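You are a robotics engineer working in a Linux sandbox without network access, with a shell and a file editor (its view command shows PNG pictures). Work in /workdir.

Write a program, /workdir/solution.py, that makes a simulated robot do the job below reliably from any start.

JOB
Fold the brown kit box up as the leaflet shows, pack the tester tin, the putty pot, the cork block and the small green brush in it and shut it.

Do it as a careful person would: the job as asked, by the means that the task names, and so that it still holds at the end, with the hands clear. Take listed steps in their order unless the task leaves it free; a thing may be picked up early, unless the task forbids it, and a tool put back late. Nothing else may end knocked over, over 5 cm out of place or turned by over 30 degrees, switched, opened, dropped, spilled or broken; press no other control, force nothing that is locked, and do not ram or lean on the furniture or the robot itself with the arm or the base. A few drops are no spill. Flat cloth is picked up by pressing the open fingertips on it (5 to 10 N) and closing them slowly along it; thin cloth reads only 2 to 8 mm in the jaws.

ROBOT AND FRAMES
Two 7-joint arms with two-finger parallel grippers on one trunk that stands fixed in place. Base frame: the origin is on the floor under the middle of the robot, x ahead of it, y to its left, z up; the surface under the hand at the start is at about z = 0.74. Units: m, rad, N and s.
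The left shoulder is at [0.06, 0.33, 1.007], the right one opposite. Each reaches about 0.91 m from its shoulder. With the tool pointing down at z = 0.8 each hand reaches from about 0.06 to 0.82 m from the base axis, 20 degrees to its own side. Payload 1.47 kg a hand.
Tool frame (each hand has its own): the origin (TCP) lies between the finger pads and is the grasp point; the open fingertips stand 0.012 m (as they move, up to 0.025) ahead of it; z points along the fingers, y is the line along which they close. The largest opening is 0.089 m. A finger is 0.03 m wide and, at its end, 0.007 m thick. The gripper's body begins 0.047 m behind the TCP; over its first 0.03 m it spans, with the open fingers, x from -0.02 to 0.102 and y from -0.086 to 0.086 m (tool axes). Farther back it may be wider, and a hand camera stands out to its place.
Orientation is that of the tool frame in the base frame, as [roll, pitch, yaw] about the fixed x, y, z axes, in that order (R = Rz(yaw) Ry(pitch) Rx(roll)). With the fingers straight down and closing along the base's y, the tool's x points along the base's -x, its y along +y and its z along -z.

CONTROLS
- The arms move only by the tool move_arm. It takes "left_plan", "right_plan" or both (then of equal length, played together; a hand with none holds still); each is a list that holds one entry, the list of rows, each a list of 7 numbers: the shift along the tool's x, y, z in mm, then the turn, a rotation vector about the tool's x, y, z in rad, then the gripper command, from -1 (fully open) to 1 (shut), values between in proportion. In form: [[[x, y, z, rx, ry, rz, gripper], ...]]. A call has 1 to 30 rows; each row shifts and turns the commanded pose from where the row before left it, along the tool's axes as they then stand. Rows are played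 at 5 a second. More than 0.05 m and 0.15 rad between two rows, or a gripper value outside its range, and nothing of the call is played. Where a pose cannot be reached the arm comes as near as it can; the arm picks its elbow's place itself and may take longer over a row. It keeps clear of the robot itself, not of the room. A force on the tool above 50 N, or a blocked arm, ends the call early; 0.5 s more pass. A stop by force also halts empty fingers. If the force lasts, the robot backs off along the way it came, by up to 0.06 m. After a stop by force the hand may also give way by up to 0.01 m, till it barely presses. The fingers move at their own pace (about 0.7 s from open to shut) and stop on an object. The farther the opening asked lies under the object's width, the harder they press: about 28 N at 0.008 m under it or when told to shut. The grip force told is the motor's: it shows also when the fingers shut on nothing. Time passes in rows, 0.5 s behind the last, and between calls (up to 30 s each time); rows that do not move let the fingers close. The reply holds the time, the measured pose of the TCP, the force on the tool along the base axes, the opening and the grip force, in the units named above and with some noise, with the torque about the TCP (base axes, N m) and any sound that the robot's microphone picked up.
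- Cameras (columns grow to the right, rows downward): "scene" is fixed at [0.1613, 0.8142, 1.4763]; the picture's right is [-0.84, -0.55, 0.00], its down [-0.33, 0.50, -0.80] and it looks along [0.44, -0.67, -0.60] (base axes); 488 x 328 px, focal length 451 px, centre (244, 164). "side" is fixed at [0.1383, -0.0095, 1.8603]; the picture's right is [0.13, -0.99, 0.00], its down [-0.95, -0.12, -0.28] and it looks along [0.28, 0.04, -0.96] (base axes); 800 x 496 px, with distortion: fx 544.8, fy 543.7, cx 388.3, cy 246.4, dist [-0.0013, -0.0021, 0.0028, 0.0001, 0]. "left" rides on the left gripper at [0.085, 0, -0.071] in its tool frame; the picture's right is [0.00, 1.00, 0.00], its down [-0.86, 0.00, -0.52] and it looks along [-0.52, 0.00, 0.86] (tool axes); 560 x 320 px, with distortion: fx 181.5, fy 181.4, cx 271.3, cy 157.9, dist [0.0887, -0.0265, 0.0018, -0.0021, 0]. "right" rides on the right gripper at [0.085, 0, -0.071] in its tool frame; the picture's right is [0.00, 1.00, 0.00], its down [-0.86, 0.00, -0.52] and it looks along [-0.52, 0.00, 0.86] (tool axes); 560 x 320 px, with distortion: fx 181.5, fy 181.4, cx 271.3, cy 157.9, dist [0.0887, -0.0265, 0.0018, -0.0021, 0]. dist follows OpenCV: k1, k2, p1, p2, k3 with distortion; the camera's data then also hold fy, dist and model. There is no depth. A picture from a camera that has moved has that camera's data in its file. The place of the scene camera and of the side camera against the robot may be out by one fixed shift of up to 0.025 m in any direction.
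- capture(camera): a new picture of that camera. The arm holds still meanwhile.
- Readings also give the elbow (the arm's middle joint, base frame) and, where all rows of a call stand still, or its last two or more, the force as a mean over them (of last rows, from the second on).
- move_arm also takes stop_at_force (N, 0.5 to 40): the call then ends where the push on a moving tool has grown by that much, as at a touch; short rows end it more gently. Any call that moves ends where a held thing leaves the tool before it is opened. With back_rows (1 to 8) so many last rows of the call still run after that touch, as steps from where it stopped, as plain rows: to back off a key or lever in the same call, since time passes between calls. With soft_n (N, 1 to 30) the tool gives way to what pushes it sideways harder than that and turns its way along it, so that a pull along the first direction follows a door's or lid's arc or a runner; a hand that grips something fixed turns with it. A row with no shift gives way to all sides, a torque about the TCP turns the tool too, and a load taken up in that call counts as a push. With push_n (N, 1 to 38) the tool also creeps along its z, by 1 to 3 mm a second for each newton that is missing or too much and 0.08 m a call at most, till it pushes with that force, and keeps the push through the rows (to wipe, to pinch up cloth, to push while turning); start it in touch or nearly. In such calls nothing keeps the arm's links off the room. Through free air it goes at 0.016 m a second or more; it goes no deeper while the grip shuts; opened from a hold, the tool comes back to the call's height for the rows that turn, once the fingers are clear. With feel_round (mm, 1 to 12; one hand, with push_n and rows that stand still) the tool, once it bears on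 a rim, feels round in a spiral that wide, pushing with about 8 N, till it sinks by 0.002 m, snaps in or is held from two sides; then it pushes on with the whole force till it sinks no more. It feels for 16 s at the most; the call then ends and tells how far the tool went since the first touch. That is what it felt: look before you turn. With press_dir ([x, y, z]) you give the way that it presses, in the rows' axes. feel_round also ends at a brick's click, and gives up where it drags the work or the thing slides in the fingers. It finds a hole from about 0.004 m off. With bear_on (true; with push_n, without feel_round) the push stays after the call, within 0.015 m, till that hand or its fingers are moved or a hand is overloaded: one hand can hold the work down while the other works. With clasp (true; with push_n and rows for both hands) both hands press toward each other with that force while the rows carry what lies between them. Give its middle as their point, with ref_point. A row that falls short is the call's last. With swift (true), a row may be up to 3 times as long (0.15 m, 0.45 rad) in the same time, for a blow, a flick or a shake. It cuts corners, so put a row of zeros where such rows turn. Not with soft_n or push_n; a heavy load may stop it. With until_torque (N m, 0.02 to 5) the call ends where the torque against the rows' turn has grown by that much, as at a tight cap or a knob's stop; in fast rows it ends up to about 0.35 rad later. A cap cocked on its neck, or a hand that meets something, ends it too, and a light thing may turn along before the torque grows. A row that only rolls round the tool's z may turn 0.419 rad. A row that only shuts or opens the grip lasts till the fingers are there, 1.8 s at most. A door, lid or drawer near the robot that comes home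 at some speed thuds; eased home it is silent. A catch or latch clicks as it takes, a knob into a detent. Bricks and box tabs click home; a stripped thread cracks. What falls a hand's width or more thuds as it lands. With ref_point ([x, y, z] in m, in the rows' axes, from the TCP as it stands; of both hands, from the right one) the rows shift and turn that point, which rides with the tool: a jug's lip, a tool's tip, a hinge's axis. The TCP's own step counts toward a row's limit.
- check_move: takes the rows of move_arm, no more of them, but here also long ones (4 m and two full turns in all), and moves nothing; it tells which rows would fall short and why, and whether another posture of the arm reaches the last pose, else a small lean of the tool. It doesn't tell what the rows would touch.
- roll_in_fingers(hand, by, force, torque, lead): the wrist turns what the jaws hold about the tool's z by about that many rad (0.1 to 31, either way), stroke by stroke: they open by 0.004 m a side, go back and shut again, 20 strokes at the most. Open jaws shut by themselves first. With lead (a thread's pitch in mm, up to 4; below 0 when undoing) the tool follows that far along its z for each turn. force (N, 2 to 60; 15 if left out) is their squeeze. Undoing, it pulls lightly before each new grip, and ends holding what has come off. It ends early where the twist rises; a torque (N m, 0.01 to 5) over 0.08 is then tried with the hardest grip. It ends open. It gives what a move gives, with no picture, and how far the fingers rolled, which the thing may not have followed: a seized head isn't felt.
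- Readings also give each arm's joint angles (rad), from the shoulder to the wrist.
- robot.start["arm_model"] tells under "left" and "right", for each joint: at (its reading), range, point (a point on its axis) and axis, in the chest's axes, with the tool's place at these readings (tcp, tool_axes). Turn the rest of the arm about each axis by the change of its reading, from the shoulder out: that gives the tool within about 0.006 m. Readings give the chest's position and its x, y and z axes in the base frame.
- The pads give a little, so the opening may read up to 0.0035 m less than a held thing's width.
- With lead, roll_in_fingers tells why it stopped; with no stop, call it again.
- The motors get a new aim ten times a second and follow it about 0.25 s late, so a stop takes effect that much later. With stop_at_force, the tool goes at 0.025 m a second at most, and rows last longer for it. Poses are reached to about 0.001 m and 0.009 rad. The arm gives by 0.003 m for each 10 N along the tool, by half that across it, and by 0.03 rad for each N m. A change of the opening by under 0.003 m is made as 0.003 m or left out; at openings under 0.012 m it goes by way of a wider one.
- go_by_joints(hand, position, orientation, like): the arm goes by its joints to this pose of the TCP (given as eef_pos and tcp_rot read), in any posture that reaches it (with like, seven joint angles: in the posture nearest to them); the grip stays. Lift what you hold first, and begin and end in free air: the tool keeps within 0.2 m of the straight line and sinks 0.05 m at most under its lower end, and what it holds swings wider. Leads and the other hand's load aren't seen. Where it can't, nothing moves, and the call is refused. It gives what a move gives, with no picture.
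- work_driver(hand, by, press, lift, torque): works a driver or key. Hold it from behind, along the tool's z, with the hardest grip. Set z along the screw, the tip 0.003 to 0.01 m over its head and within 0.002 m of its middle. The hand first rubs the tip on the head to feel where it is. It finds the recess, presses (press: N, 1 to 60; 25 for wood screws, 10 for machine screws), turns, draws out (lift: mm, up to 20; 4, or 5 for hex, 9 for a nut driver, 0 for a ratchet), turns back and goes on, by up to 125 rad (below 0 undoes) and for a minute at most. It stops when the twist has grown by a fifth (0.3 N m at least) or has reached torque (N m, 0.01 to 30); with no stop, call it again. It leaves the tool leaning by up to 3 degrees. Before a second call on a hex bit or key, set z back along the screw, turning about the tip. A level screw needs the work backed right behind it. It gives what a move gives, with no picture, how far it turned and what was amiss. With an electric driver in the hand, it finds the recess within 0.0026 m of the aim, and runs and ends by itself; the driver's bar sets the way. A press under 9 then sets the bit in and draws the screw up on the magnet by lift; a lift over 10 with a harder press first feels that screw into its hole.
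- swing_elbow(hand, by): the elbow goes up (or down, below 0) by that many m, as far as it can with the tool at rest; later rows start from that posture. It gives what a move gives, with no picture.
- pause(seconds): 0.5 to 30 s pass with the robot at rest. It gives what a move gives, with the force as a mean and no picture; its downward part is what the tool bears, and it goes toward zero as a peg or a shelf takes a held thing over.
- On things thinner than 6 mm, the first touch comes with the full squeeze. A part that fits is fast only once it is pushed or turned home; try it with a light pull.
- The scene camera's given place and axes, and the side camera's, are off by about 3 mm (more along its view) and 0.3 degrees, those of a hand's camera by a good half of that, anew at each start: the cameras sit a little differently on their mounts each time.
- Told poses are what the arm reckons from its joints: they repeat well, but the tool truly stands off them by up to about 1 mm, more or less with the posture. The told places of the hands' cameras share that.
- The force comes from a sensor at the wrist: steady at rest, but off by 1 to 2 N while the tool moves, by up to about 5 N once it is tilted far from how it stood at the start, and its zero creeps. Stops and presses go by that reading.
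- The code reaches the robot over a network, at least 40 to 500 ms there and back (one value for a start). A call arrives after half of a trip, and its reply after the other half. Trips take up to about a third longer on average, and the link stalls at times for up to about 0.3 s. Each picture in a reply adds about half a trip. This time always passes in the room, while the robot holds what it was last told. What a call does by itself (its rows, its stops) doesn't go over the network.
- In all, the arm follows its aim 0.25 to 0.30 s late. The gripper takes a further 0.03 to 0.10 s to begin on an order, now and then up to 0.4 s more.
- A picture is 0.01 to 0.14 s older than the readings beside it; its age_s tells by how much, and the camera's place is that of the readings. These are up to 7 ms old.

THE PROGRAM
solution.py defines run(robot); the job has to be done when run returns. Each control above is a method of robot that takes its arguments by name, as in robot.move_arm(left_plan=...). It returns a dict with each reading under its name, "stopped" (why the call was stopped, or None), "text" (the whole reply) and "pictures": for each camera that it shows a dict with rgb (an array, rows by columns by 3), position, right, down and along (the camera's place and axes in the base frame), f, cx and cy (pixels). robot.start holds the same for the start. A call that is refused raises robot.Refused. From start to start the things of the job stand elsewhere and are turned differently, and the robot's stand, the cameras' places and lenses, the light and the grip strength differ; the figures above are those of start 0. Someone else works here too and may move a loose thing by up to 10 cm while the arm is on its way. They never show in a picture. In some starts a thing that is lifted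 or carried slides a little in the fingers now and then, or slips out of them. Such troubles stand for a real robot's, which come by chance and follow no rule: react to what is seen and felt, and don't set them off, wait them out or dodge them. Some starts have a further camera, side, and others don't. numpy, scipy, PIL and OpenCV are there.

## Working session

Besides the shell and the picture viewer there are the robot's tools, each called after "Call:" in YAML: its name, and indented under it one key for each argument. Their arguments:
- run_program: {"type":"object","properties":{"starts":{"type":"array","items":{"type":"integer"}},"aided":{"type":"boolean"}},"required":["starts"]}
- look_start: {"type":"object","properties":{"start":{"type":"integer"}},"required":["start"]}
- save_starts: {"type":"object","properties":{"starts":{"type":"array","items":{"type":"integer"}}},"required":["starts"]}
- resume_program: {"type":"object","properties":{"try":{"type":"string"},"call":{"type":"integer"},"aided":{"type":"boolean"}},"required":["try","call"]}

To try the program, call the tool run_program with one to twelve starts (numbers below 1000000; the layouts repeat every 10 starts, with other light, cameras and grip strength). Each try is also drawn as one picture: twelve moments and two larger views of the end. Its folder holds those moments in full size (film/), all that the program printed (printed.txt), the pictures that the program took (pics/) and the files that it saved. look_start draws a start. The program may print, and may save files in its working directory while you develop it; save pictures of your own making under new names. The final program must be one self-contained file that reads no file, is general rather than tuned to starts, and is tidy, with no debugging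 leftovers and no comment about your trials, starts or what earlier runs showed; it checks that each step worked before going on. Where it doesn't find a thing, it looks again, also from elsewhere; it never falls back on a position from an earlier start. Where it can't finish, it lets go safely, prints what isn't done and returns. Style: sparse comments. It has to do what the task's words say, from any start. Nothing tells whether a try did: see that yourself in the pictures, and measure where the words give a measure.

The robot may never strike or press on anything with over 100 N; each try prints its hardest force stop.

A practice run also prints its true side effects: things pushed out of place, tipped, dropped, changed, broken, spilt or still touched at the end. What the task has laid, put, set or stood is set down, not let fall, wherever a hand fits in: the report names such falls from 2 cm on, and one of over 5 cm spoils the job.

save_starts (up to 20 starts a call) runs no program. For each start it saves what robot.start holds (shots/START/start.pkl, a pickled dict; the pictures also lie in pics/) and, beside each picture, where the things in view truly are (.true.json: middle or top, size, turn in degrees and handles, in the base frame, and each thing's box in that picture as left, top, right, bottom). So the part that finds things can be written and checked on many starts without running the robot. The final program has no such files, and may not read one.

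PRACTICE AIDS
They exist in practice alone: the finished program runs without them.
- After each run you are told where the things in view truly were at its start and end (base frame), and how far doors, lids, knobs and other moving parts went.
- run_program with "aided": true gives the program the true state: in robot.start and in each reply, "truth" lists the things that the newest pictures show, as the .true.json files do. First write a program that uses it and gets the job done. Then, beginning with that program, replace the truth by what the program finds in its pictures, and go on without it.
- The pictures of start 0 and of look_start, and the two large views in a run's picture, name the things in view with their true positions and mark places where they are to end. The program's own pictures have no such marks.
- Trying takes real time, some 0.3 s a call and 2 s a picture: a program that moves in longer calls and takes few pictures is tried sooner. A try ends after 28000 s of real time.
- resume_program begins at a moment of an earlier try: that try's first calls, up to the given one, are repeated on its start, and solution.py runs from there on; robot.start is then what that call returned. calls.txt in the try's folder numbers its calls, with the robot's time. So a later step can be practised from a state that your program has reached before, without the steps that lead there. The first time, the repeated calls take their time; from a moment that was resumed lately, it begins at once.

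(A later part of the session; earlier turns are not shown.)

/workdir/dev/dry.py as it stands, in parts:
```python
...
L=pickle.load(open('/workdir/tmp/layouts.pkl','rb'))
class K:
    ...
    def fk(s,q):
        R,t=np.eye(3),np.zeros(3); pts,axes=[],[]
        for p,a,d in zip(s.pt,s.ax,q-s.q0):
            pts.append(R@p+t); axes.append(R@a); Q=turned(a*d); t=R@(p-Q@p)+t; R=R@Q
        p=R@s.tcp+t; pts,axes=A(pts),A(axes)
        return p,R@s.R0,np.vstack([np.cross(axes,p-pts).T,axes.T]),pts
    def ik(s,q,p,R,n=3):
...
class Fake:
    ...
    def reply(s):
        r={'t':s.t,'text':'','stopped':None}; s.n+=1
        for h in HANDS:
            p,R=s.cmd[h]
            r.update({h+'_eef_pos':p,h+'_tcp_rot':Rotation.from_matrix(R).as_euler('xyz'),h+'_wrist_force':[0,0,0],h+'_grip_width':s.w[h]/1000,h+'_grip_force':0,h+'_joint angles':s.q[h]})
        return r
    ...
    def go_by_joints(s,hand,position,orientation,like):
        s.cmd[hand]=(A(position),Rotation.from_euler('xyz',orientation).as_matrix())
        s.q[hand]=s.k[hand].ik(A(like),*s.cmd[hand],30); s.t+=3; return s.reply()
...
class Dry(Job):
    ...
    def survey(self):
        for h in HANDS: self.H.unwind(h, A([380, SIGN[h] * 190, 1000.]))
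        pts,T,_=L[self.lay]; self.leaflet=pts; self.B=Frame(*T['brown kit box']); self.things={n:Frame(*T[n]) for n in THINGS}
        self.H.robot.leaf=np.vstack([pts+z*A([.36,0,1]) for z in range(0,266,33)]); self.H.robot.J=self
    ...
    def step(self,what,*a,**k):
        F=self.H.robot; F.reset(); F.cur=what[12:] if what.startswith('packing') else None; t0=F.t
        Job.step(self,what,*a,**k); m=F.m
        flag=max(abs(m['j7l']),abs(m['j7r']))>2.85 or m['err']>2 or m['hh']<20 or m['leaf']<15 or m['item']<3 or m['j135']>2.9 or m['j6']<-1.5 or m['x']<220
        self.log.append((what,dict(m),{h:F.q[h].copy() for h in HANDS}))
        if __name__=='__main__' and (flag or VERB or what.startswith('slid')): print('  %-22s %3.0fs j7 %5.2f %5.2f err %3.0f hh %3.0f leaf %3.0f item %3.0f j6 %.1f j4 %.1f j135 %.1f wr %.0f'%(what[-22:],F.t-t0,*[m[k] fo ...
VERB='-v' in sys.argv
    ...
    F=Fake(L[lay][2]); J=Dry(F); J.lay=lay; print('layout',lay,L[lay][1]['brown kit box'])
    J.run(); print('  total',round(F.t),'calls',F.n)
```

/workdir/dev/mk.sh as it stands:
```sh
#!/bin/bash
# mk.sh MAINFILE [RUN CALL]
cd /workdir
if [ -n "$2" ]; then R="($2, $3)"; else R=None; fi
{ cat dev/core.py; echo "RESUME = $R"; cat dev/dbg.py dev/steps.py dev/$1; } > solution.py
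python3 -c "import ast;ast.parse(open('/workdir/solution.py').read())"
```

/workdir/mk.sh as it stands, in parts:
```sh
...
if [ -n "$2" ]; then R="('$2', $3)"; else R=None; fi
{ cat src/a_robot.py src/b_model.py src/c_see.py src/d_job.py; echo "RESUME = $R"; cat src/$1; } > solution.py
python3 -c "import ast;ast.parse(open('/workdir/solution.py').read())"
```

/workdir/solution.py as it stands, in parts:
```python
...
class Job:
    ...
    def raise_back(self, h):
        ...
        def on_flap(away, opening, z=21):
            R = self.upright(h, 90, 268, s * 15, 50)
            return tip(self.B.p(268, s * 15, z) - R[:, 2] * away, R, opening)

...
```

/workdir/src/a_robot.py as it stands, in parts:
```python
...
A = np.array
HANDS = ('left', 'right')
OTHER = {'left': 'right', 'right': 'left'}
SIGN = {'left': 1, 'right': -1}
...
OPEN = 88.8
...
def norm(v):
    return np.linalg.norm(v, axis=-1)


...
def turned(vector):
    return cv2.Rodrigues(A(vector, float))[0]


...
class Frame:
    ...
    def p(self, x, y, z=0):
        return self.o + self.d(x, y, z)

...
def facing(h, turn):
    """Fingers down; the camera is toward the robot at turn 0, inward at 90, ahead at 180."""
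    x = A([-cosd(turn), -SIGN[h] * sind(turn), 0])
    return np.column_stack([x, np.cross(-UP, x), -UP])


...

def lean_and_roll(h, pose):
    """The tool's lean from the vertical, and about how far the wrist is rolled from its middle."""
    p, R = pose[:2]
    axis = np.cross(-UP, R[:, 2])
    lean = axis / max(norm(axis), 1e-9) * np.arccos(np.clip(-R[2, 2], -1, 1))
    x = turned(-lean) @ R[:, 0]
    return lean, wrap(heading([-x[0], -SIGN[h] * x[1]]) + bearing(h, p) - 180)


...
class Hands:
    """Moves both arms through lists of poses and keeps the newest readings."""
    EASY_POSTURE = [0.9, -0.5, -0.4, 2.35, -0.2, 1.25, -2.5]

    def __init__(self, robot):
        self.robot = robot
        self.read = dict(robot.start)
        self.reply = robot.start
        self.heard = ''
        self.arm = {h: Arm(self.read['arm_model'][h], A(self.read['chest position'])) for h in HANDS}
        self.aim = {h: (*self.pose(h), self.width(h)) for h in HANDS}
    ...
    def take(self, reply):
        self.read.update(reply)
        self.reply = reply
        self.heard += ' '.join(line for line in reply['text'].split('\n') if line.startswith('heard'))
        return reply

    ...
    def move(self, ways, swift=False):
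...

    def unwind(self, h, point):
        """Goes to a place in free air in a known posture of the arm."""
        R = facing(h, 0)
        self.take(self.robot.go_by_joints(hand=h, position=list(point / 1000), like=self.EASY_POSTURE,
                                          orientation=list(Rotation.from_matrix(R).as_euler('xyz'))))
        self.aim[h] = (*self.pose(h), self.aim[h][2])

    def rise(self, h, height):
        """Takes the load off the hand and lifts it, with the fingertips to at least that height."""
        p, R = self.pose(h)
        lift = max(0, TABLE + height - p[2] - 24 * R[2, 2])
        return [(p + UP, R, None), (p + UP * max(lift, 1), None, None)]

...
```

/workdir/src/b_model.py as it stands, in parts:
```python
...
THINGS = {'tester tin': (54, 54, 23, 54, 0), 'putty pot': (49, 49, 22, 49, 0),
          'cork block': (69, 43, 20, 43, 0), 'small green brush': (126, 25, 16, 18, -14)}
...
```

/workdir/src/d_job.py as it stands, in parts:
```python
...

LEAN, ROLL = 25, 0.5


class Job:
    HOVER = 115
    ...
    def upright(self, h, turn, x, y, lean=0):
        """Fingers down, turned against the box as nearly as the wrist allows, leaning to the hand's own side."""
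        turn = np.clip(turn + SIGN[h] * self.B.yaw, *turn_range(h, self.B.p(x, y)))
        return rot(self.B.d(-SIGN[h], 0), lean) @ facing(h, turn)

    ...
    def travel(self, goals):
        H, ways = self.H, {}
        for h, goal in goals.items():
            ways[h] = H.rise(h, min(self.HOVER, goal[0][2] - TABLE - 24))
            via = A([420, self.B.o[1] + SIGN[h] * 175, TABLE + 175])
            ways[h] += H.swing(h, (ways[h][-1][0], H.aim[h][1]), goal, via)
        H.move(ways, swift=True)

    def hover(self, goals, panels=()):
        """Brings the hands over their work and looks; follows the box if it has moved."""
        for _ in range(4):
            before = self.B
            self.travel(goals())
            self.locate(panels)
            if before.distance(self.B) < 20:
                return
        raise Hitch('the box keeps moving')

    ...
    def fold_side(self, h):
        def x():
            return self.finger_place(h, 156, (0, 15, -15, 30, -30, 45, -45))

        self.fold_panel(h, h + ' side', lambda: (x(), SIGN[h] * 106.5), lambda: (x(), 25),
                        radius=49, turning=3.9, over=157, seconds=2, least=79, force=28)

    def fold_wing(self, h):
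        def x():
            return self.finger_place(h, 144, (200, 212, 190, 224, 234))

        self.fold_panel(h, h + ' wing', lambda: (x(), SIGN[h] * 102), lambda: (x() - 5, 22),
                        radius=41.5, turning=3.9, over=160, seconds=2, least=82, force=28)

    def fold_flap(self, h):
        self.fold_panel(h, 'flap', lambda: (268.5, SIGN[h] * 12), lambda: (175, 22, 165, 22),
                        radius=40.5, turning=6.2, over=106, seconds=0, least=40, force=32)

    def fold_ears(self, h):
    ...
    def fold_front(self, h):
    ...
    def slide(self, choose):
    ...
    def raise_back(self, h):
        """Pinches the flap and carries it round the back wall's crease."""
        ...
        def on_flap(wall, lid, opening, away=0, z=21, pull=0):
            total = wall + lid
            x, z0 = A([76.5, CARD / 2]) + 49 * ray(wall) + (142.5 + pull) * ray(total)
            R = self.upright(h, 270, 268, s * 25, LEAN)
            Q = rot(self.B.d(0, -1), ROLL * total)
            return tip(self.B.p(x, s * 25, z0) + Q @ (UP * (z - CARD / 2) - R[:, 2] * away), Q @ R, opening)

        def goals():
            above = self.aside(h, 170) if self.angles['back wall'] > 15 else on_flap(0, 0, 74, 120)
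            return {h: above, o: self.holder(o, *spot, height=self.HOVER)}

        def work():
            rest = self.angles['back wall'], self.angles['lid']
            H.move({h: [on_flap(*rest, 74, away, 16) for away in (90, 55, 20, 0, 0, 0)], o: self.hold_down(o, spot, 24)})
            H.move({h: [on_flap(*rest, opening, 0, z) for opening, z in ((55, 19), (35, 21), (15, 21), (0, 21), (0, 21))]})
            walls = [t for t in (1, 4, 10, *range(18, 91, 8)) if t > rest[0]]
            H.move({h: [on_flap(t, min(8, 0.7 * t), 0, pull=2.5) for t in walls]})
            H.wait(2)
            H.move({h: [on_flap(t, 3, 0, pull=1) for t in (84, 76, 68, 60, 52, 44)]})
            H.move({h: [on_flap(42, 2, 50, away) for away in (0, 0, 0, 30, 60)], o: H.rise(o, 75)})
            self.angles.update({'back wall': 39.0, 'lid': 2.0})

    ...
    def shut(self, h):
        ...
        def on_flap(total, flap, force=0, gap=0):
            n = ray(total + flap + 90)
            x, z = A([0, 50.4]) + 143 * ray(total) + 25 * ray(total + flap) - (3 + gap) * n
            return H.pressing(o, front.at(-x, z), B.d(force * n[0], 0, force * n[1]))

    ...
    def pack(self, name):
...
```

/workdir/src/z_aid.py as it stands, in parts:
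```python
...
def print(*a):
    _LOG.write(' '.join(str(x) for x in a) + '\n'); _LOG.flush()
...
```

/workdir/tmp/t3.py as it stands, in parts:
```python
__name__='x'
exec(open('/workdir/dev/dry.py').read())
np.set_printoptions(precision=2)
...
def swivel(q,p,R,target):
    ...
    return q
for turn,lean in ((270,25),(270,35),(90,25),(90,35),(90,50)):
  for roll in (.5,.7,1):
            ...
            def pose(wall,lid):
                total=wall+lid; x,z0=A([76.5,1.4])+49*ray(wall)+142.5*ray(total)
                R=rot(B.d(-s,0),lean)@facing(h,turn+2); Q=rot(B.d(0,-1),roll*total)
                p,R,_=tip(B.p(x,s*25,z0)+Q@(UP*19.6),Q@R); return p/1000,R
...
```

```bash
cd /workdir && python3 - <<'E'
s=open('src/d_job.py').read()
def rep(a,b,n=1):
    global s
    assert s.count(a)>=1,a
    s=s.replace(a,b)
rep("LEAN, ROLL = 25, 0.5\n\n\n","")
rep("self.upright(h, 270, 268, s * 25, LEAN)","self.upright(h, 90, 268, s * 15, 50)")
rep("ROLL * total","0.55 * total")
rep("self.B.p(x, s * 25, z0)","self.B.p(x, s * 15, z0)")
rep("on_flap(0, 0, 74, 120)","on_flap(0, 0, 74, 140)")
rep("for away in (90, 55, 20, 0, 0, 0)]","for away in (100, 60, 20, 0, 0, 0)]")
rep("for away in (0, 0, 0, 30, 60)]","for away in (0, 0, 0, 35, 70)]")
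open('src/d_job.py','w').write(s)
s=open('src/a_robot.py').read()
rep("[0.9, -0.5, -0.4, 2.35, -0.2, 1.25, -2.5]","[-1.8, 0.62, 2.4, 2.35, -0.4, 1.3, -2.35]")
open('src/a_robot.py','w').write(s)
s=open('dev/dry.py').read()
rep("flag=max(abs(m['j7l']),abs(m['j7r']))>2.85 or m['err']>2 or m['hh']<20 or m['leaf']<15 or m['item']<3 or m['j135']>2.9 or m['j6']<-1.5 or m['x']<220","flag=max(abs(m['j7l']),abs(m['j7r']))>2.85 or m['err']>2 or (m['hh']<12 and 'slots' not in what) or m['leaf']<15 or m['item']<3 or m['j135']>2.9 or m['j6']<-1.5 or m['x']<220")
rep("(flag or VERB or what.startswith('slid'))","(flag or VERB)")
rep("print('  total',round(F.t),'calls',F.n)","print('  end',J.B.pose,F.q['left'],F.q['right'])")
open('dev/dry.py','w').write(s)
E
python3 dev/dry.py 0 1 2 3 4 5 6 7 8 9
```

```text
layout 0 [499. -45.  -4.]
  folding the flap        22s j7  2.48  1.75 err   0 hh   0 leaf 176 item 133 j6 0.6 j4 1.0 j135 2.5 wr 299 
  raising the back wall   24s j7  2.10  3.05 err   0 hh  64 leaf 227 item  91 j6 -1.2 j4 1.1 j135 3.0 wr 369 
  packing the tester tin  17s j7 -1.68  3.05 err   0 hh  82 leaf 184 item  17 j6 -1.2 j4 1.4 j135 2.9 wr 440 
  packing the putty pot   17s j7  0.56  2.96 err   0 hh  82 leaf 130 item  55 j6 -1.2 j4 1.5 j135 3.1 wr 428 
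   the small green brush  18s j7  1.17  2.61 err   0 hh   5 leaf 130 item   6 j6 -1.4 j4 0.9 j135 2.8 wr 427 
  shutting the lid        36s j7 -1.28  3.05 err 139 hh   5 leaf 130 item  16 j6 -1.7 j4 0.8 j135 2.6 wr 290 
  end [470. -45.  -2.] [-0.9  0.7  1.7  2.5 -1.4  0.7 -1.2] [ 0.8  1.  -1.4  1.6 -1.9 -1.6  2.4]
layout 1 [465. -46.  -8.]
  nt wall into its slots  40s j7  1.97  1.88 err   0 hh   0 leaf 173 item  27 j6 0.7 j4 2.0 j135 2.5 wr 197 
  sliding the box         12s j7  2.43  1.76 err   3 hh  86 leaf 184 item  42 j6 0.5 j4 2.1 j135 2.2 wr 254 [390. -96.  -4.]
  folding the flap        22s j7  2.43  1.62 err   0 hh   0 leaf 198 item 122 j6 0.6 j4 1.0 j135 2.4 wr 306 
  raising the back wall   24s j7 -2.86 -1.31 err   0 hh  66 leaf 217 item  79 j6 -0.7 j4 1.1 j135 2.0 wr 351 
  packing the tester tin  17s j7 -2.86  0.31 err   0 hh  82 leaf 182 item  60 j6 0.4 j4 2.0 j135 1.5 wr 348 
   the small green brush  18s j7  0.35 -1.32 err   0 hh   5 leaf 124 item   6 j6 0.7 j4 1.8 j135 2.5 wr 382 
  shutting the lid        36s j7 -2.19 -1.18 err   1 hh   5 leaf 124 item  15 j6 -0.1 j4 1.0 j135 2.7 wr 289 
  end [470. -36.  -2.] [-1.2  0.3  2.   2.5 -1.1  0.4 -1.4] [-1.8 -0.2  1.8  2.2  0.7  1.  -0.3]
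layout 2 [434. -53.  12.]
  folding the right ears  19s j7  0.37  0.59 err   3 hh  28 leaf 206 item  51 j6 0.4 j4 1.8 j135 2.5 wr 342 
  nt wall into its slots  40s j7  2.06  1.83 err   0 hh   0 leaf 231 item  45 j6 0.4 j4 2.0 j135 2.2 wr 177 
  folding the flap        20s j7  0.74  2.13 err   0 hh   0 leaf 193 item 119 j6 0.6 j4 1.0 j135 2.5 wr 386 
  raising the back wall   24s j7 -2.84  3.05 err   0 hh  66 leaf 228 item 121 j6 -1.2 j4 1.1 j135 3.0 wr 351 
  packing the tester tin  17s j7 -2.83  3.05 err   0 hh  82 leaf 187 item  55 j6 -1.2 j4 1.4 j135 2.9 wr 382 
  packing the putty pot   17s j7 -0.89  2.96 err   0 hh  82 leaf 132 item  58 j6 -1.2 j4 1.5 j135 3.1 wr 378 
  packing the cork block  19s j7  1.16  2.81 err   0 hh  36 leaf  96 item   5 j6 -1.2 j4 1.5 j135 2.9 wr 410 
   the small green brush  18s j7  1.06  2.81 err   0 hh   5 leaf 132 item   6 j6 -1.4 j4 0.9 j135 3.0 wr 418 
  shutting the lid        36s j7 -2.30  3.05 err 181 hh   5 leaf 132 item  16 j6 -1.7 j4 0.7 j135 2.8 wr 222 
  end [470. -43.  -2.] [-0.1 -0.2  1.   2.6 -0.   0.1 -2.2] [ 0.8  1.1 -1.4  1.6 -1.8 -1.7  2.4]
layout 3 [458.  37.  13.]
  nt wall into its slots  40s j7  1.93  1.86 err   0 hh   0 leaf 216 item  86 j6 0.7 j4 1.9 j135 2.5 wr 189 
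  folding the flap        20s j7  0.61  2.14 err   0 hh   0 leaf 217 item  77 j6 0.3 j4 0.9 j135 2.5 wr 340 
  raising the back wall   23s j7 -2.99 -3.05 err   0 hh  65 leaf 179 item 104 j6 -0.8 j4 1.1 j135 1.8 wr 347 
  packing the tester tin  17s j7 -2.98 -0.41 err   0 hh  82 leaf 200 item  51 j6 0.4 j4 2.0 j135 1.6 wr 404 
   the small green brush  17s j7  0.28 -0.69 err   0 hh   5 leaf 145 item   6 j6 0.8 j4 1.7 j135 2.0 wr 382 
  shutting the lid        36s j7 -2.66  0.68 err   0 hh   5 leaf 146 item  13 j6 -0.2 j4 1.0 j135 2.6 wr 218 
  end [470.   7.  -2.] [ 0.  -0.3  0.9  2.7  0.5  0.2 -2.6] [-1.1  0.2  1.3  2.2  0.2  0.8  0.1]
layout 4 [537.  38. -24.]
  folding the flap        21s j7  1.45  1.86 err   0 hh   0 leaf 211 item  68 j6 0.5 j4 1.0 j135 2.5 wr 267 
  raising the back wall   24s j7 -2.85  2.94 err   0 hh  66 leaf 246 item  78 j6 -1.3 j4 1.1 j135 3.0 wr 354 
  packing the tester tin  17s j7 -2.85  2.93 err   0 hh  82 leaf 109 item  26 j6 -1.3 j4 1.4 j135 2.7 wr 392 
  packing the putty pot   17s j7 -0.80  2.84 err   0 hh  82 leaf 162 item  53 j6 -1.2 j4 1.5 j135 2.9 wr 386 
  packing the cork block  19s j7  0.95  2.86 err   0 hh  36 leaf  11 item   5 j6 -1.2 j4 1.5 j135 3.0 wr 386 
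   the small green brush  17s j7  0.88  2.86 err   0 hh  33 leaf 162 item   6 j6 -1.3 j4 1.0 j135 3.0 wr 407 
  shutting the lid        36s j7 -2.00  3.05 err 180 hh  33 leaf 162 item  16 j6 -1.7 j4 0.7 j135 2.9 wr 252 
  end [470. -42.  -2.] [ 0.1 -0.2  0.7  2.6 -0.3  0.2 -2. ] [ 0.7  0.9 -1.3  1.6 -1.9 -1.5  2.4]
layout 5 [484.  -2.  22.]
  folding the flap        20s j7  0.59  1.66 err   0 hh   0 leaf 230 item  86 j6 0.5 j4 1.0 j135 2.4 wr 311 
  end [470. -42.  -2.] [-0.1 -0.2  1.   2.6 -0.   0.1 -2.2] [-1.8 -0.2  1.8  2.2  0.7  1.  -0.4]
layout 6 [548. -68.  19.]
  folding the left ears   20s j7  0.34 -0.72 err   0 hh   8 leaf  34 item  61 j6 0.6 j4 1.4 j135 2.6 wr 325 
  folding the flap        20s j7 -0.38  1.60 err   0 hh   0 leaf 145 item 114 j6 0.8 j4 1.0 j135 2.7 wr 332 
  packing the cork block  20s j7  1.20 -1.13 err   0 hh  36 leaf   8 item   5 j6 0.8 j4 1.9 j135 1.9 wr 400 
   the small green brush  18s j7  1.09 -1.35 err   0 hh   5 leaf  73 item   6 j6 0.7 j4 1.8 j135 2.5 wr 421 
  shutting the lid        36s j7 -2.08 -1.22 err   9 hh   5 leaf  74 item  14 j6 0.1 j4 1.1 j135 2.4 wr 250 
  end [470. -38.  -2.] [ 0.  -0.2  0.8  2.6 -0.2  0.1 -2.1] [-1.2  0.2  1.3  2.2  0.2  0.9 -0. ]
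layout 7 [544.  -8. -15.]
  folding the flap        21s j7  1.44  1.88 err   0 hh   0 leaf 244 item  71 j6 0.5 j4 1.0 j135 2.5 wr 275 
  raising the back wall   24s j7 -3.04 -1.27 err   0 hh  66 leaf 290 item  97 j6 -0.8 j4 1.1 j135 2.0 wr 362 
  packing the tester tin  17s j7 -2.95  0.39 err   0 hh  82 leaf 194 item  50 j6 0.5 j4 2.1 j135 1.4 wr 404 
  end [470.  -8.  -2.] [ 0.3 -0.2  0.5  2.7 -0.2  0.1 -2.2] [-1.1  0.2  1.3  2.2  0.2  0.8  0.1]
layout 8 [ 519. -129.    1.]
  folding the flap        20s j7 -0.41  2.12 err   0 hh   0 leaf 130 item 114 j6 0.7 j4 1.0 j135 2.6 wr 382 
  raising the back wall   24s j7 -2.80  3.04 err   0 hh  66 leaf 192 item  75 j6 -1.2 j4 1.1 j135 3.0 wr 343 
  packing the tester tin  17s j7 -2.80  3.04 err   0 hh  82 leaf 152 item  47 j6 -1.2 j4 1.4 j135 2.9 wr 327 
  packing the putty pot   17s j7 -0.95  2.95 err   0 hh  82 leaf 101 item  56 j6 -1.2 j4 1.5 j135 3.1 wr 371 
  shutting the lid        36s j7 -2.29  3.05 err 138 hh  33 leaf 101 item  16 j6 -1.7 j4 0.7 j135 2.6 wr 221 
  end [470. -49.  -2.] [-0.1 -0.2  1.   2.6 -0.1  0.2 -2.1] [ 0.7  1.  -1.4  1.6 -1.9 -1.6  2.4]
layout 9 [457.  85. -15.]
  folding the flap        21s j7  1.98  2.03 err   0 hh   0 leaf 139 item 100 j6 0.7 j4 1.0 j135 2.4 wr 369 
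  raising the back wall   24s j7  2.06  2.96 err   0 hh  63 leaf 146 item 125 j6 -1.4 j4 1.0 j135 3.0 wr 405 
  packing the tester tin  18s j7 -1.81  2.96 err   0 hh  82 leaf 115 item  33 j6 -1.4 j4 1.3 j135 2.5 wr 471 
  packing the putty pot   17s j7  0.50  2.86 err   0 hh  82 leaf  59 item  58 j6 -1.3 j4 1.3 j135 2.8 wr 464 
  packing the cork block  20s j7 -1.44  2.86 err   0 hh  36 leaf  56 item   5 j6 -1.3 j4 1.3 j135 2.8 wr 441 
   the small green brush  17s j7  1.21  2.86 err  17 hh  33 leaf  59 item   6 j6 -1.6 j4 0.2 j135 2.8 wr 441 
  shutting the lid        36s j7 -1.37  3.04 err 159 hh  33 leaf  59 item  16 j6 -1.7 j4 0.5 j135 2.3 wr 323 
  end [470.  35.  -2.] [-1.1  1.2  1.9  2.7 -1.6  1.1 -1.3] [ 0.9  0.9 -1.3  1.6 -1.9 -1.5  2.6]
```

```bash
cd /workdir && python3 - <<'E'
s=open('src/a_robot.py').read()
def rep(a,b,n=1):
    global s
    assert s.count(a)>=1,a
    s=s.replace(a,b)
rep("    EASY_POSTURE = [-1.8, 0.62, 2.4, 2.35, -0.4, 1.3, -2.35]\n","")
a=s.index("    def unwind(self"); b=s.index("    def rise(self")
s=s[:a]+'''    def take_posture(self, h, turn, posture):
        """Goes to the home place with the joints as in the posture."""
        p, R, _ = home(h, turn)
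        like = [*posture[:6], float(posture[6] + np.radians(turn))]
        if np.max(abs(A(self.read[h + '_joint angles']) - like)) > 0.3 or norm(self.pose(h)[0] - p) > 20:
            self.take(self.robot.go_by_joints(hand=h, position=(p / 1000).tolist(), like=like,
                                              orientation=Rotation.from_matrix(R).as_euler('xyz').tolist()))
            self.aim[h] = (*self.pose(h), self.aim[h][2])

'''+s[b:]
rep("def lean_and_roll(",'''def home(h, turn, opening=None):
    return A([380.0, SIGN[h] * 190, 1000]), facing(h, turn), opening


def lean_and_roll(''')
open('src/a_robot.py','w').write(s)
s=open('src/d_job.py').read()
rep("    def hover(self, goals",'''    def go_home(self, stances):
        """The joints drift as the hands go about; this brings them back to postures with room to move."""
        self.stances = stances
        self.travel({h: home(h, turn) for h, (turn, _) in stances.items()})
        for h, stance in stances.items():
            self.H.take_posture(h, *stance)

    def hover(self, goals''')
open('src/d_job.py','w').write(s)
E
cat > tmp/t4.py <<'E'
__name__='x'
exec(open('/workdir/dev/dry.py').read())
np.set_printoptions(precision=2)
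exec(open('/workdir/tmp/t3.py').read().split("F=Fake")[1].split("for turn")[0].join(["F=Fake",""]))
P={0:list(k.ik(A([.4,-.4,0,2.3,0,1.2,-2.6]),A([.38,-.19,1.]),facing('right',0),30))}
for sw in (20,35,50,65): P[sw]=list(swivel(A([-1.8,.62,2.4,2.35,-.4,1.3,-2.35]),A([.38,-.19,1.]),facing('right',0),sw))
for sw in P: print(sw,A(P[sw]))
class F2(Fake):
    def move_arm(s,**kw):
        for h in HANDS:
            if h+'_plan' in kw:
                rows=kw[h+'_plan'][0]
                for row in rows:
                    row=A(row); p0,R0=s.cmd[h]; s.w[h]=(1-row[6])/2*OPEN
                    n=max(1,int(np.ceil(max(norm(row[:3])/45,norm(row[3:6])/.19))))
                    for j in range(1,n+1):
                        s.cmd[h]=(p0+R0@row[:3]/1000*j/n,R0@turned(row[3:6]*j/n)); q0=s.q[h]; q=s.q[h]=s.k[h].ik(q0,*s.cmd[h],4)
                        if s.on:
                            r=s.rec[h]; r[0]=max(r[0],abs(q[6])); r[1]=max(r[1],abs(q[[0,2,4]]).max()); r[2]=max(r[2],abs(q-q0).max()); r[3]=max(r[3],-q[5]) 
                if s.on: s.rec[h][4]=max(s.rec[h][4],1000*norm(s.k[h].fk(s.q[h])[0]-s.cmd[h][0]))
        return s.reply()
def G1(J,a,b): J.fold_side(a); J.fold_side(b); J.fold_ears(b); J.fold_ears(a)
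def G2(J,a,b): J.fold_front(a); J.slide(J.place_for_lid)
def G3(J,a,b): J.fold_flap('right'); J.fold_wing('right'); J.fold_wing('left'); J.slide(J.place_for_packing)
def G4(J,a,b): J.raise_back('right')
def G5(J,a,b):
    J.tin_hand='left'
    for n in THINGS: J.pack(n)
def G6(J,a,b): J.shut('right')
GS=[(G1,lambda a,b:{a:180,b:180}),(G2,lambda a,b:{a:240,b:180}),(G3,lambda a,b:{'right':240,'left':165}),(G4,lambda a,b:{'right':90,'left':20}),(G5,lambda a,b:{'right':120,'left':120}),(G6,lambda a,b:{'right':180,'left':10})]
R={}
for sw in [int(x) for x in ARGS]:
    for lay in (0,2,3,4,6,9):
        F=F2(L[lay][2]); F.on=False; J=Dry(F); J.lay=lay
        Hands.unwind=lambda *a:None
        J.survey(); a='left' if J.B.yaw>0 else 'right'; b=OTHER[a]
        for i,(G,turns) in enumerate(GS):
            F.on=False; J.go_home({h:(t,P[sw]) for h,t in turns(a,b).items()}); F.on=True; F.rec={h:[0,0,0,-9,0] for h in HANDS}
            G(J,a,b)
            for role,h in enumerate((a,b) if i<2 else ('right','left')): R.setdefault((i,role,sw),[]).append(F.rec[h])
for i in range(6):
    for role in (0,1): print('G%d'%(i+1),role,' | '.join('%d: j7 %.1f j135 %.1f dq %.1f j6 %4.1f e%-3.0f'%(int(sw),*(A(R[i,role,int(sw)]).max(0)*[1,1,1,-1,1])) for sw in ARGS))
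E
sed -i "1i import sys; ARGS=sys.argv[1:]" tmp/t4.py
(python3 tmp/t4.py 0 20 > tmp/o1.txt &  python3 tmp/t4.py 35 50 > tmp/o2.txt; wait); head -5 tmp/o1.txt; paste <(tail -12 tmp/o1.txt) <(tail -12 tmp/o2.txt | cut -c5-)
```

```text
0 [ 0.43 -0.43 -0.01  2.36 -0.01  1.21 -2.72]
20 [-2.08  0.52  2.59  2.35 -0.27  1.25 -2.48]
35 [-1.75  0.65  2.36  2.34 -0.46  1.33 -2.31]
50 [-1.51  0.84  2.22  2.32 -0.64  1.45 -2.14]
65 [-1.33  1.02  2.17  2.29 -0.78  1.59 -2.  ]
G1 0 0: j7 1.3 j135 1.4 dq 0.2 j6  0.1 e0   | 20: j7 1.2 j135 2.9 dq 0.6 j6  0.0 e2  	 35: j7 1.5 j135 2.6 dq 0.7 j6 -0.0 e0   | 50: j7 1.7 j135 2.2 dq 0.6 j6  0.0 e0  
G1 1 0: j7 0.7 j135 1.0 dq 0.3 j6  0.4 e0   | 20: j7 0.9 j135 2.6 dq 0.6 j6  0.4 e0  	 35: j7 1.1 j135 2.4 dq 0.6 j6  0.3 e19  | 50: j7 1.3 j135 2.2 dq 0.3 j6  0.5 e0  
G2 0 0: j7 2.8 j135 0.9 dq 0.2 j6  0.4 e0   | 20: j7 2.7 j135 2.9 dq 0.3 j6  0.4 e0  	 35: j7 2.8 j135 2.6 dq 0.5 j6  0.4 e0   | 50: j7 3.0 j135 2.6 dq 0.7 j6  0.5 e0  
G2 1 0: j7 2.2 j135 1.3 dq 0.4 j6  0.3 e0   | 20: j7 2.2 j135 2.5 dq 0.6 j6  0.3 e0  	 35: j7 2.6 j135 2.6 dq 0.6 j6  0.2 e0   | 50: j7 2.5 j135 2.6 dq 0.6 j6  0.3 e0  
G3 0 0: j7 2.3 j135 0.8 dq 0.3 j6  0.3 e0   | 20: j7 2.2 j135 2.6 dq 0.4 j6  0.3 e0  	 35: j7 2.2 j135 2.6 dq 0.5 j6  0.3 e0   | 50: j7 2.7 j135 2.4 dq 0.5 j6  0.3 e0  
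G3 1 0: j7 2.2 j135 1.1 dq 0.2 j6  0.3 e0   | 20: j7 2.3 j135 2.7 dq 0.6 j6  0.3 e0  	 35: j7 2.6 j135 2.4 dq 0.6 j6  0.3 e2   | 50: j7 2.6 j135 2.4 dq 0.7 j6  0.3 e0  
G4 0 0: j7 3.0 j135 2.4 dq 1.2 j6  0.4 e0   | 20: j7 3.1 j135 2.8 dq 0.9 j6  0.6 e0  	 35: j7 1.6 j135 2.4 dq 0.5 j6 -0.7 e0   | 50: j7 1.3 j135 2.5 dq 0.5 j6 -0.8 e0  
G4 1 0: j7 3.1 j135 2.8 dq 1.2 j6  0.2 e0   | 20: j7 3.1 j135 3.1 dq 0.9 j6  0.2 e43 	 35: j7 2.4 j135 2.4 dq 0.3 j6  0.2 e0   | 50: j7 2.1 j135 2.2 dq 0.2 j6  0.4 e0  
G5 0 0: j7 2.4 j135 0.8 dq 0.2 j6  0.4 e0   | 20: j7 1.7 j135 2.6 dq 0.3 j6  0.4 e0  	 35: j7 1.7 j135 2.6 dq 0.5 j6  0.4 e0   | 50: j7 1.6 j135 2.3 dq 0.4 j6  0.5 e0  
G5 1 0: j7 2.5 j135 1.0 dq 0.2 j6  0.4 e0   | 20: j7 2.2 j135 2.8 dq 0.5 j6  0.4 e0  	 35: j7 1.6 j135 2.4 dq 0.6 j6  0.5 e0   | 50: j7 1.4 j135 2.2 dq 0.2 j6  0.7 e0  
G6 0 0: j7 0.5 j135 0.9 dq 0.2 j6  0.6 e0   | 20: j7 0.8 j135 2.7 dq 0.5 j6  0.7 e0  	 35: j7 0.8 j135 2.7 dq 0.5 j6  0.5 e0   | 50: j7 1.1 j135 2.2 dq 0.2 j6  0.7 e0  
G6 1 0: j7 2.5 j135 2.5 dq 1.2 j6 -0.3 e0   | 20: j7 2.3 j135 3.0 dq 0.9 j6 -0.1 e0  	 35: j7 2.1 j135 2.7 dq 0.5 j6 -0.2 e0   | 50: j7 2.2 j135 2.6 dq 0.7 j6 -0.3 e0  
```

```bash
cd /workdir && ls src dev && cat mk.sh && wc -l src/* && cat src/a_robot.py
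```

```text
dev:
core.py
dbg.py
dry.py
e1.py
e2.py
e3.py
e4.py
e5.py
e6.py
fitc.py
fitk.py
ikfit.py
kin.py
lib.py
lib0.py
lib1.py
mk.sh
mont.py
steps.py
tape.py
top.py
vis.py
x1.py
x2.py
x3.py
x4.py

src:
a_robot.py
b_model.py
c_see.py
d_job.py
z_aid.py
#!/bin/bash
# mk.sh TAIL [RUNDIR CALL]
cd /workdir
if [ -n "$2" ]; then R="('$2', $3)"; else R=None; fi
{ cat src/a_robot.py src/b_model.py src/c_see.py src/d_job.py; echo "RESUME = $R"; cat src/$1; } > solution.py
python3 -c "import ast;ast.parse(open('/workdir/solution.py').read())"
  288 src/a_robot.py
   88 src/b_model.py
   52 src/c_see.py
  565 src/d_job.py
  104 src/z_aid.py
 1097 total
"""Folds the kit box, packs the four things and shuts the lid. Lengths are in mm, angles in degrees."""
import cv2
import numpy as np
from scipy import ndimage
from scipy.spatial.transform import Rotation

A = np.array
HANDS = ('left', 'right')
OTHER = {'left': 'right', 'right': 'left'}
SIGN = {'left': 1, 'right': -1}
UP = A([0.0, 0.0, 1.0])
TABLE = 740.0
OPEN = 88.8
STAY = (None, None, None)


class Hitch(Exception):
    """A step went wrong and may be tried again."""


class Unfinished(Exception):
    """A step could not be done."""


def expect(condition, otherwise):
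    if not condition:
        raise Hitch(otherwise)


def norm(v):
    return np.linalg.norm(v, axis=-1)


def unit(v):
    return A(v, float) / np.linalg.norm(v)


def sind(a):
    return np.sin(np.radians(a))


def cosd(a):
    return np.cos(np.radians(a))


def ray(a):
    return A([cosd(a), sind(a)])


def heading(v):
    return np.degrees(np.arctan2(v[1], v[0]))


def wrap(a):
    return (a + 180) % 360 - 180


def span(a, b, step):
    return np.linspace(a, b, max(1, int(np.ceil(abs(b - a) / step))) + 1)[1:]


def turned(vector):
    return cv2.Rodrigues(A(vector, float))[0]


def rot(axis, angle):
    return turned(unit(axis) * np.radians(angle))


def rotvec(R):
    return Rotation.from_matrix(R).as_rotvec()


class Frame:
    """The box's axes: origin under the middle of its floor, x toward the lid, y left, z up."""

    def __init__(self, x, y, yaw):
        self.pose = A([x, y, yaw], float)
        self.o = A([x, y, TABLE])
        self.yaw = yaw
        self.R = rot(UP, yaw)

    def p(self, x, y, z=0):
        return self.o + self.d(x, y, z)

    def d(self, x, y, z=0):
        return self.R @ A([x, y, z], float)

    def local(self, points):
        return (points - self.o) @ self.R

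    def world(self, points):
        return points @ self.R.T + self.o

    def distance(self, other):
        return max(norm(self.p(x, 0) - other.p(x, 0)) for x in (-150, 250))


# The hands. A pose is (TCP, rotation, opening).

def facing(h, turn):
    """Fingers down; the camera is toward the robot at turn 0, inward at 90, ahead at 180."""
    x = A([-cosd(turn), -SIGN[h] * sind(turn), 0])
    return np.column_stack([x, np.cross(-UP, x), -UP])


def bearing(h, p):
    return heading([p[0] - 60, 330 - SIGN[h] * p[1]])


def turn_range(h, p):
    return 40 - bearing(h, p), 330 - bearing(h, p)


def home(h, turn, opening=None):
    return A([380.0, SIGN[h] * 190, 1000]), facing(h, turn), opening


def lean_and_roll(h, pose):
    """The tool's lean from the vertical, and about how far the wrist is rolled from its middle."""
    p, R = pose[:2]
    axis = np.cross(-UP, R[:, 2])
    lean = axis / max(norm(axis), 1e-9) * np.arccos(np.clip(-R[2, 2], -1, 1))
    x = turned(-lean) @ R[:, 0]
    return lean, wrap(heading([-x[0], -SIGN[h] * x[1]]) + bearing(h, p) - 180)


def tip_depth(opening):
    return np.sqrt(54.7 ** 2 - (opening / 2 - 9.4) ** 2) - 29.5


def tip(point, R, opening=0.0):
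    return point - R[:, 2] * tip_depth(opening), R, opening


def touch(point, R, normal):
    """The shut fingertips meet a face of this normal at the point."""
    side = np.clip(-4 * R.T @ normal, -1, 1)
    return tip(point - R @ A([15 * side[0], 6 * side[1], 0]), R)


def hand_gap(pose, points):
    """Distance of each point from the gripper."""
    p, R, w = pose
    x, y, z = ((points - p) @ R).T
    d = tip_depth(w)
    blocks = [(-15, 15, w / 2 + 8, d - 20, d), (-16, 16, w / 2 + 22, d - 45, d - 20),
              (-20, 20, w / 2 + 48, -77, d - 45), (20, 104, 30, -110, -47), (-55, 55, 55, -260, -77)]
    return np.min([norm(np.maximum(0, np.stack([np.maximum(x0 - x, x - x1), abs(y) - half,
                                                np.maximum(z0 - z, z - z1)], -1)))
                   for x0, x1, half, z0, z1 in blocks], axis=0)


class Arm:
    """An arm's joints, and how far they give under a load."""
    JOINT_GIVE = A([0.92, 0.79, 1.12, 1.4, 4.8, 0.9, 14.6]) * 1e-3

    def __init__(self, model, chest):
        self.zero = A(model['at'])
        self.points = A(model['point']) + chest
        self.axes = A([unit(a) for a in model['axis']])

    def give(self, angles, point, along):
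        """mm per N at a point of the tool."""
        R, t = np.eye(3), np.zeros(3)
        levers = []
        for p, axis, change in zip(self.points, self.axes, A(angles) - self.zero):
            levers.append(np.cross(R @ axis, point / 1000 - (R @ p + t)))
            Q = turned(axis * change)
            R, t = R @ Q, R @ (p - Q @ p) + t
        J = A(levers).T
        return 1000 * (J * self.JOINT_GIVE) @ J.T + 0.13 * np.eye(3) + 0.16 * np.outer(along, along)


class Hands:
    """Moves both arms through lists of poses and keeps the newest readings."""

    def __init__(self, robot):
        self.robot = robot
        self.read = dict(robot.start)
        self.reply = robot.start
        self.heard = ''
        self.arm = {h: Arm(self.read['arm_model'][h], A(self.read['chest position'])) for h in HANDS}
        self.aim = {h: (*self.pose(h), self.width(h)) for h in HANDS}

    def pose(self, h):
        return (A(self.read[h + '_eef_pos']) * 1000,
                Rotation.from_euler('xyz', self.read[h + '_tcp_rot']).as_matrix())

    def width(self, h):
        return self.read[h + '_grip_width'] * 1000

    def force(self, h):
        return A(self.reply.get(h + '_mean force', self.read[h + '_wrist_force']))

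    def pressing(self, h, pose, force):
        """The aim at which the hand stands at the pose and pushes with the force."""
        p, R = self.pose(h)
        give = self.arm[h].give(self.read[h + '_joint angles'], p + 24 * R[:, 2], R[:, 2])
        return (pose[0] + give @ force, *pose[1:])

    def take(self, reply):
        self.read.update(reply)
        self.reply = reply
        self.heard += ' '.join(line for line in reply['text'].split('\n') if line.startswith('heard'))
        return reply

    def wait(self, seconds):
        self.take(self.robot.pause(seconds=seconds))

    def look(self, h):
        reply = self.robot.capture(camera=h)
        self.read.update(reply)
        return View(reply['pictures'][h], [(*self.pose(k), self.width(k)) for k in HANDS])

    def track(self, h, ways, step, turn):
        p, R, w = self.aim[h]
        poses = []
        for q, Q, v in ways:
            q, Q, w = p if q is None else q, R if Q is None else Q, w if v is None else v
            change = rotvec(R.T @ Q)
            n = max(1, int(np.ceil(max(norm(q - p) / step, norm(change) / turn))))
            poses += [(p + (q - p) * i / n, R @ turned(change * i / n), w) for i in range(1, n + 1)]
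            p, R = q, Q
        return poses

    def plan(self, h, track):
        p, R, _ = self.aim[h]
        rows = []
        for q, Q, w in track:
            grip = np.clip(1 - 2 * w / OPEN, -1, 1)
            rows.append([float(x) for x in (*(R.T @ (q - p)), *rotvec(R.T @ Q), grip)])
            p, R = q, Q
        return [rows]

    def move(self, ways, swift=False):
        step, turn = (80, 0.36) if swift else (45, 0.14)
        tracks = {h: self.track(h, poses, step, turn) for h, poses in ways.items()}
        n = max(map(len, tracks.values()))
        tracks = {h: t + t[-1:] * (n - len(t)) for h, t in tracks.items()}
        for i in range(0, n, 30):
            part = {h: t[i:i + 30] for h, t in tracks.items()}
            plans = {h + '_plan': self.plan(h, t) for h, t in part.items()}
            self.take(self.robot.move_arm(**plans, **({'swift': True} if swift else {})))
            self.aim.update({h: t[-1] for h, t in part.items()})
            self.confirm(part)

    def confirm(self, moved):
        trouble = self.reply['stopped']
        for h in HANDS:
            (p, R), (q, Q, w) = self.pose(h), self.aim[h]
            load = norm(self.force(h))
            if self.reply['stopped']:
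                self.aim[h] = (p, R, w)
            elif norm(p - q) > 3 + 0.9 * load or norm(rotvec(Q.T @ R)) > 0.04 + 0.004 * load:
                self.aim[h] = (p, R, w)
                trouble = f'the {h} hand fell short'
            elif h in moved and load < 1.2:
                self.aim[h] = (q + 0.25 * (p - q), Q, w)
        expect(not trouble, trouble)

    def take_posture(self, h, turn, posture):
        """Goes to the home place with the joints as in the posture."""
        p, R, _ = home(h, turn)
        like = [*posture[:6], float(posture[6] + np.radians(turn))]
        if np.max(abs(A(self.read[h + '_joint angles']) - like)) > 0.3 or norm(self.pose(h)[0] - p) > 20:
            self.take(self.robot.go_by_joints(hand=h, position=(p / 1000).tolist(), like=like,
                                              orientation=Rotation.from_matrix(R).as_euler('xyz').tolist()))
            self.aim[h] = (*self.pose(h), self.aim[h][2])

    def rise(self, h, height):
        """Takes the load off the hand and lifts it, with the fingertips to at least that height."""
        p, R = self.pose(h)
        lift = max(0, TABLE + height - p[2] - 24 * R[2, 2])
        return [(p + UP, R, None), (p + UP * max(lift, 1), None, None)]

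    def swing(self, h, start, goal, via=None):
        """Poses between two poses, rolling the way round that the wrist allows."""
        (lean0, roll0), (lean1, roll1) = lean_and_roll(h, start), lean_and_roll(h, goal)
        marks, points = [0, 1], [start[0], goal[0]]
        if via is not None and abs(roll1 - roll0) > 50:
            marks, points = [0, 0.25, 0.75, 1], [start[0], via, via, goal[0]]
        poses = []
        for k in span(0, 1, 1 if abs(roll1 - roll0) <= 50 else 0.25):
            p = A([np.interp(k, marks, c) for c in A(points).T])
            roll = roll0 + k * (roll1 - roll0)
            poses.append((p, turned(lean0 + k * (lean1 - lean0)) @ facing(h, roll + 180 - bearing(h, p)), goal[2]))
        return poses
```

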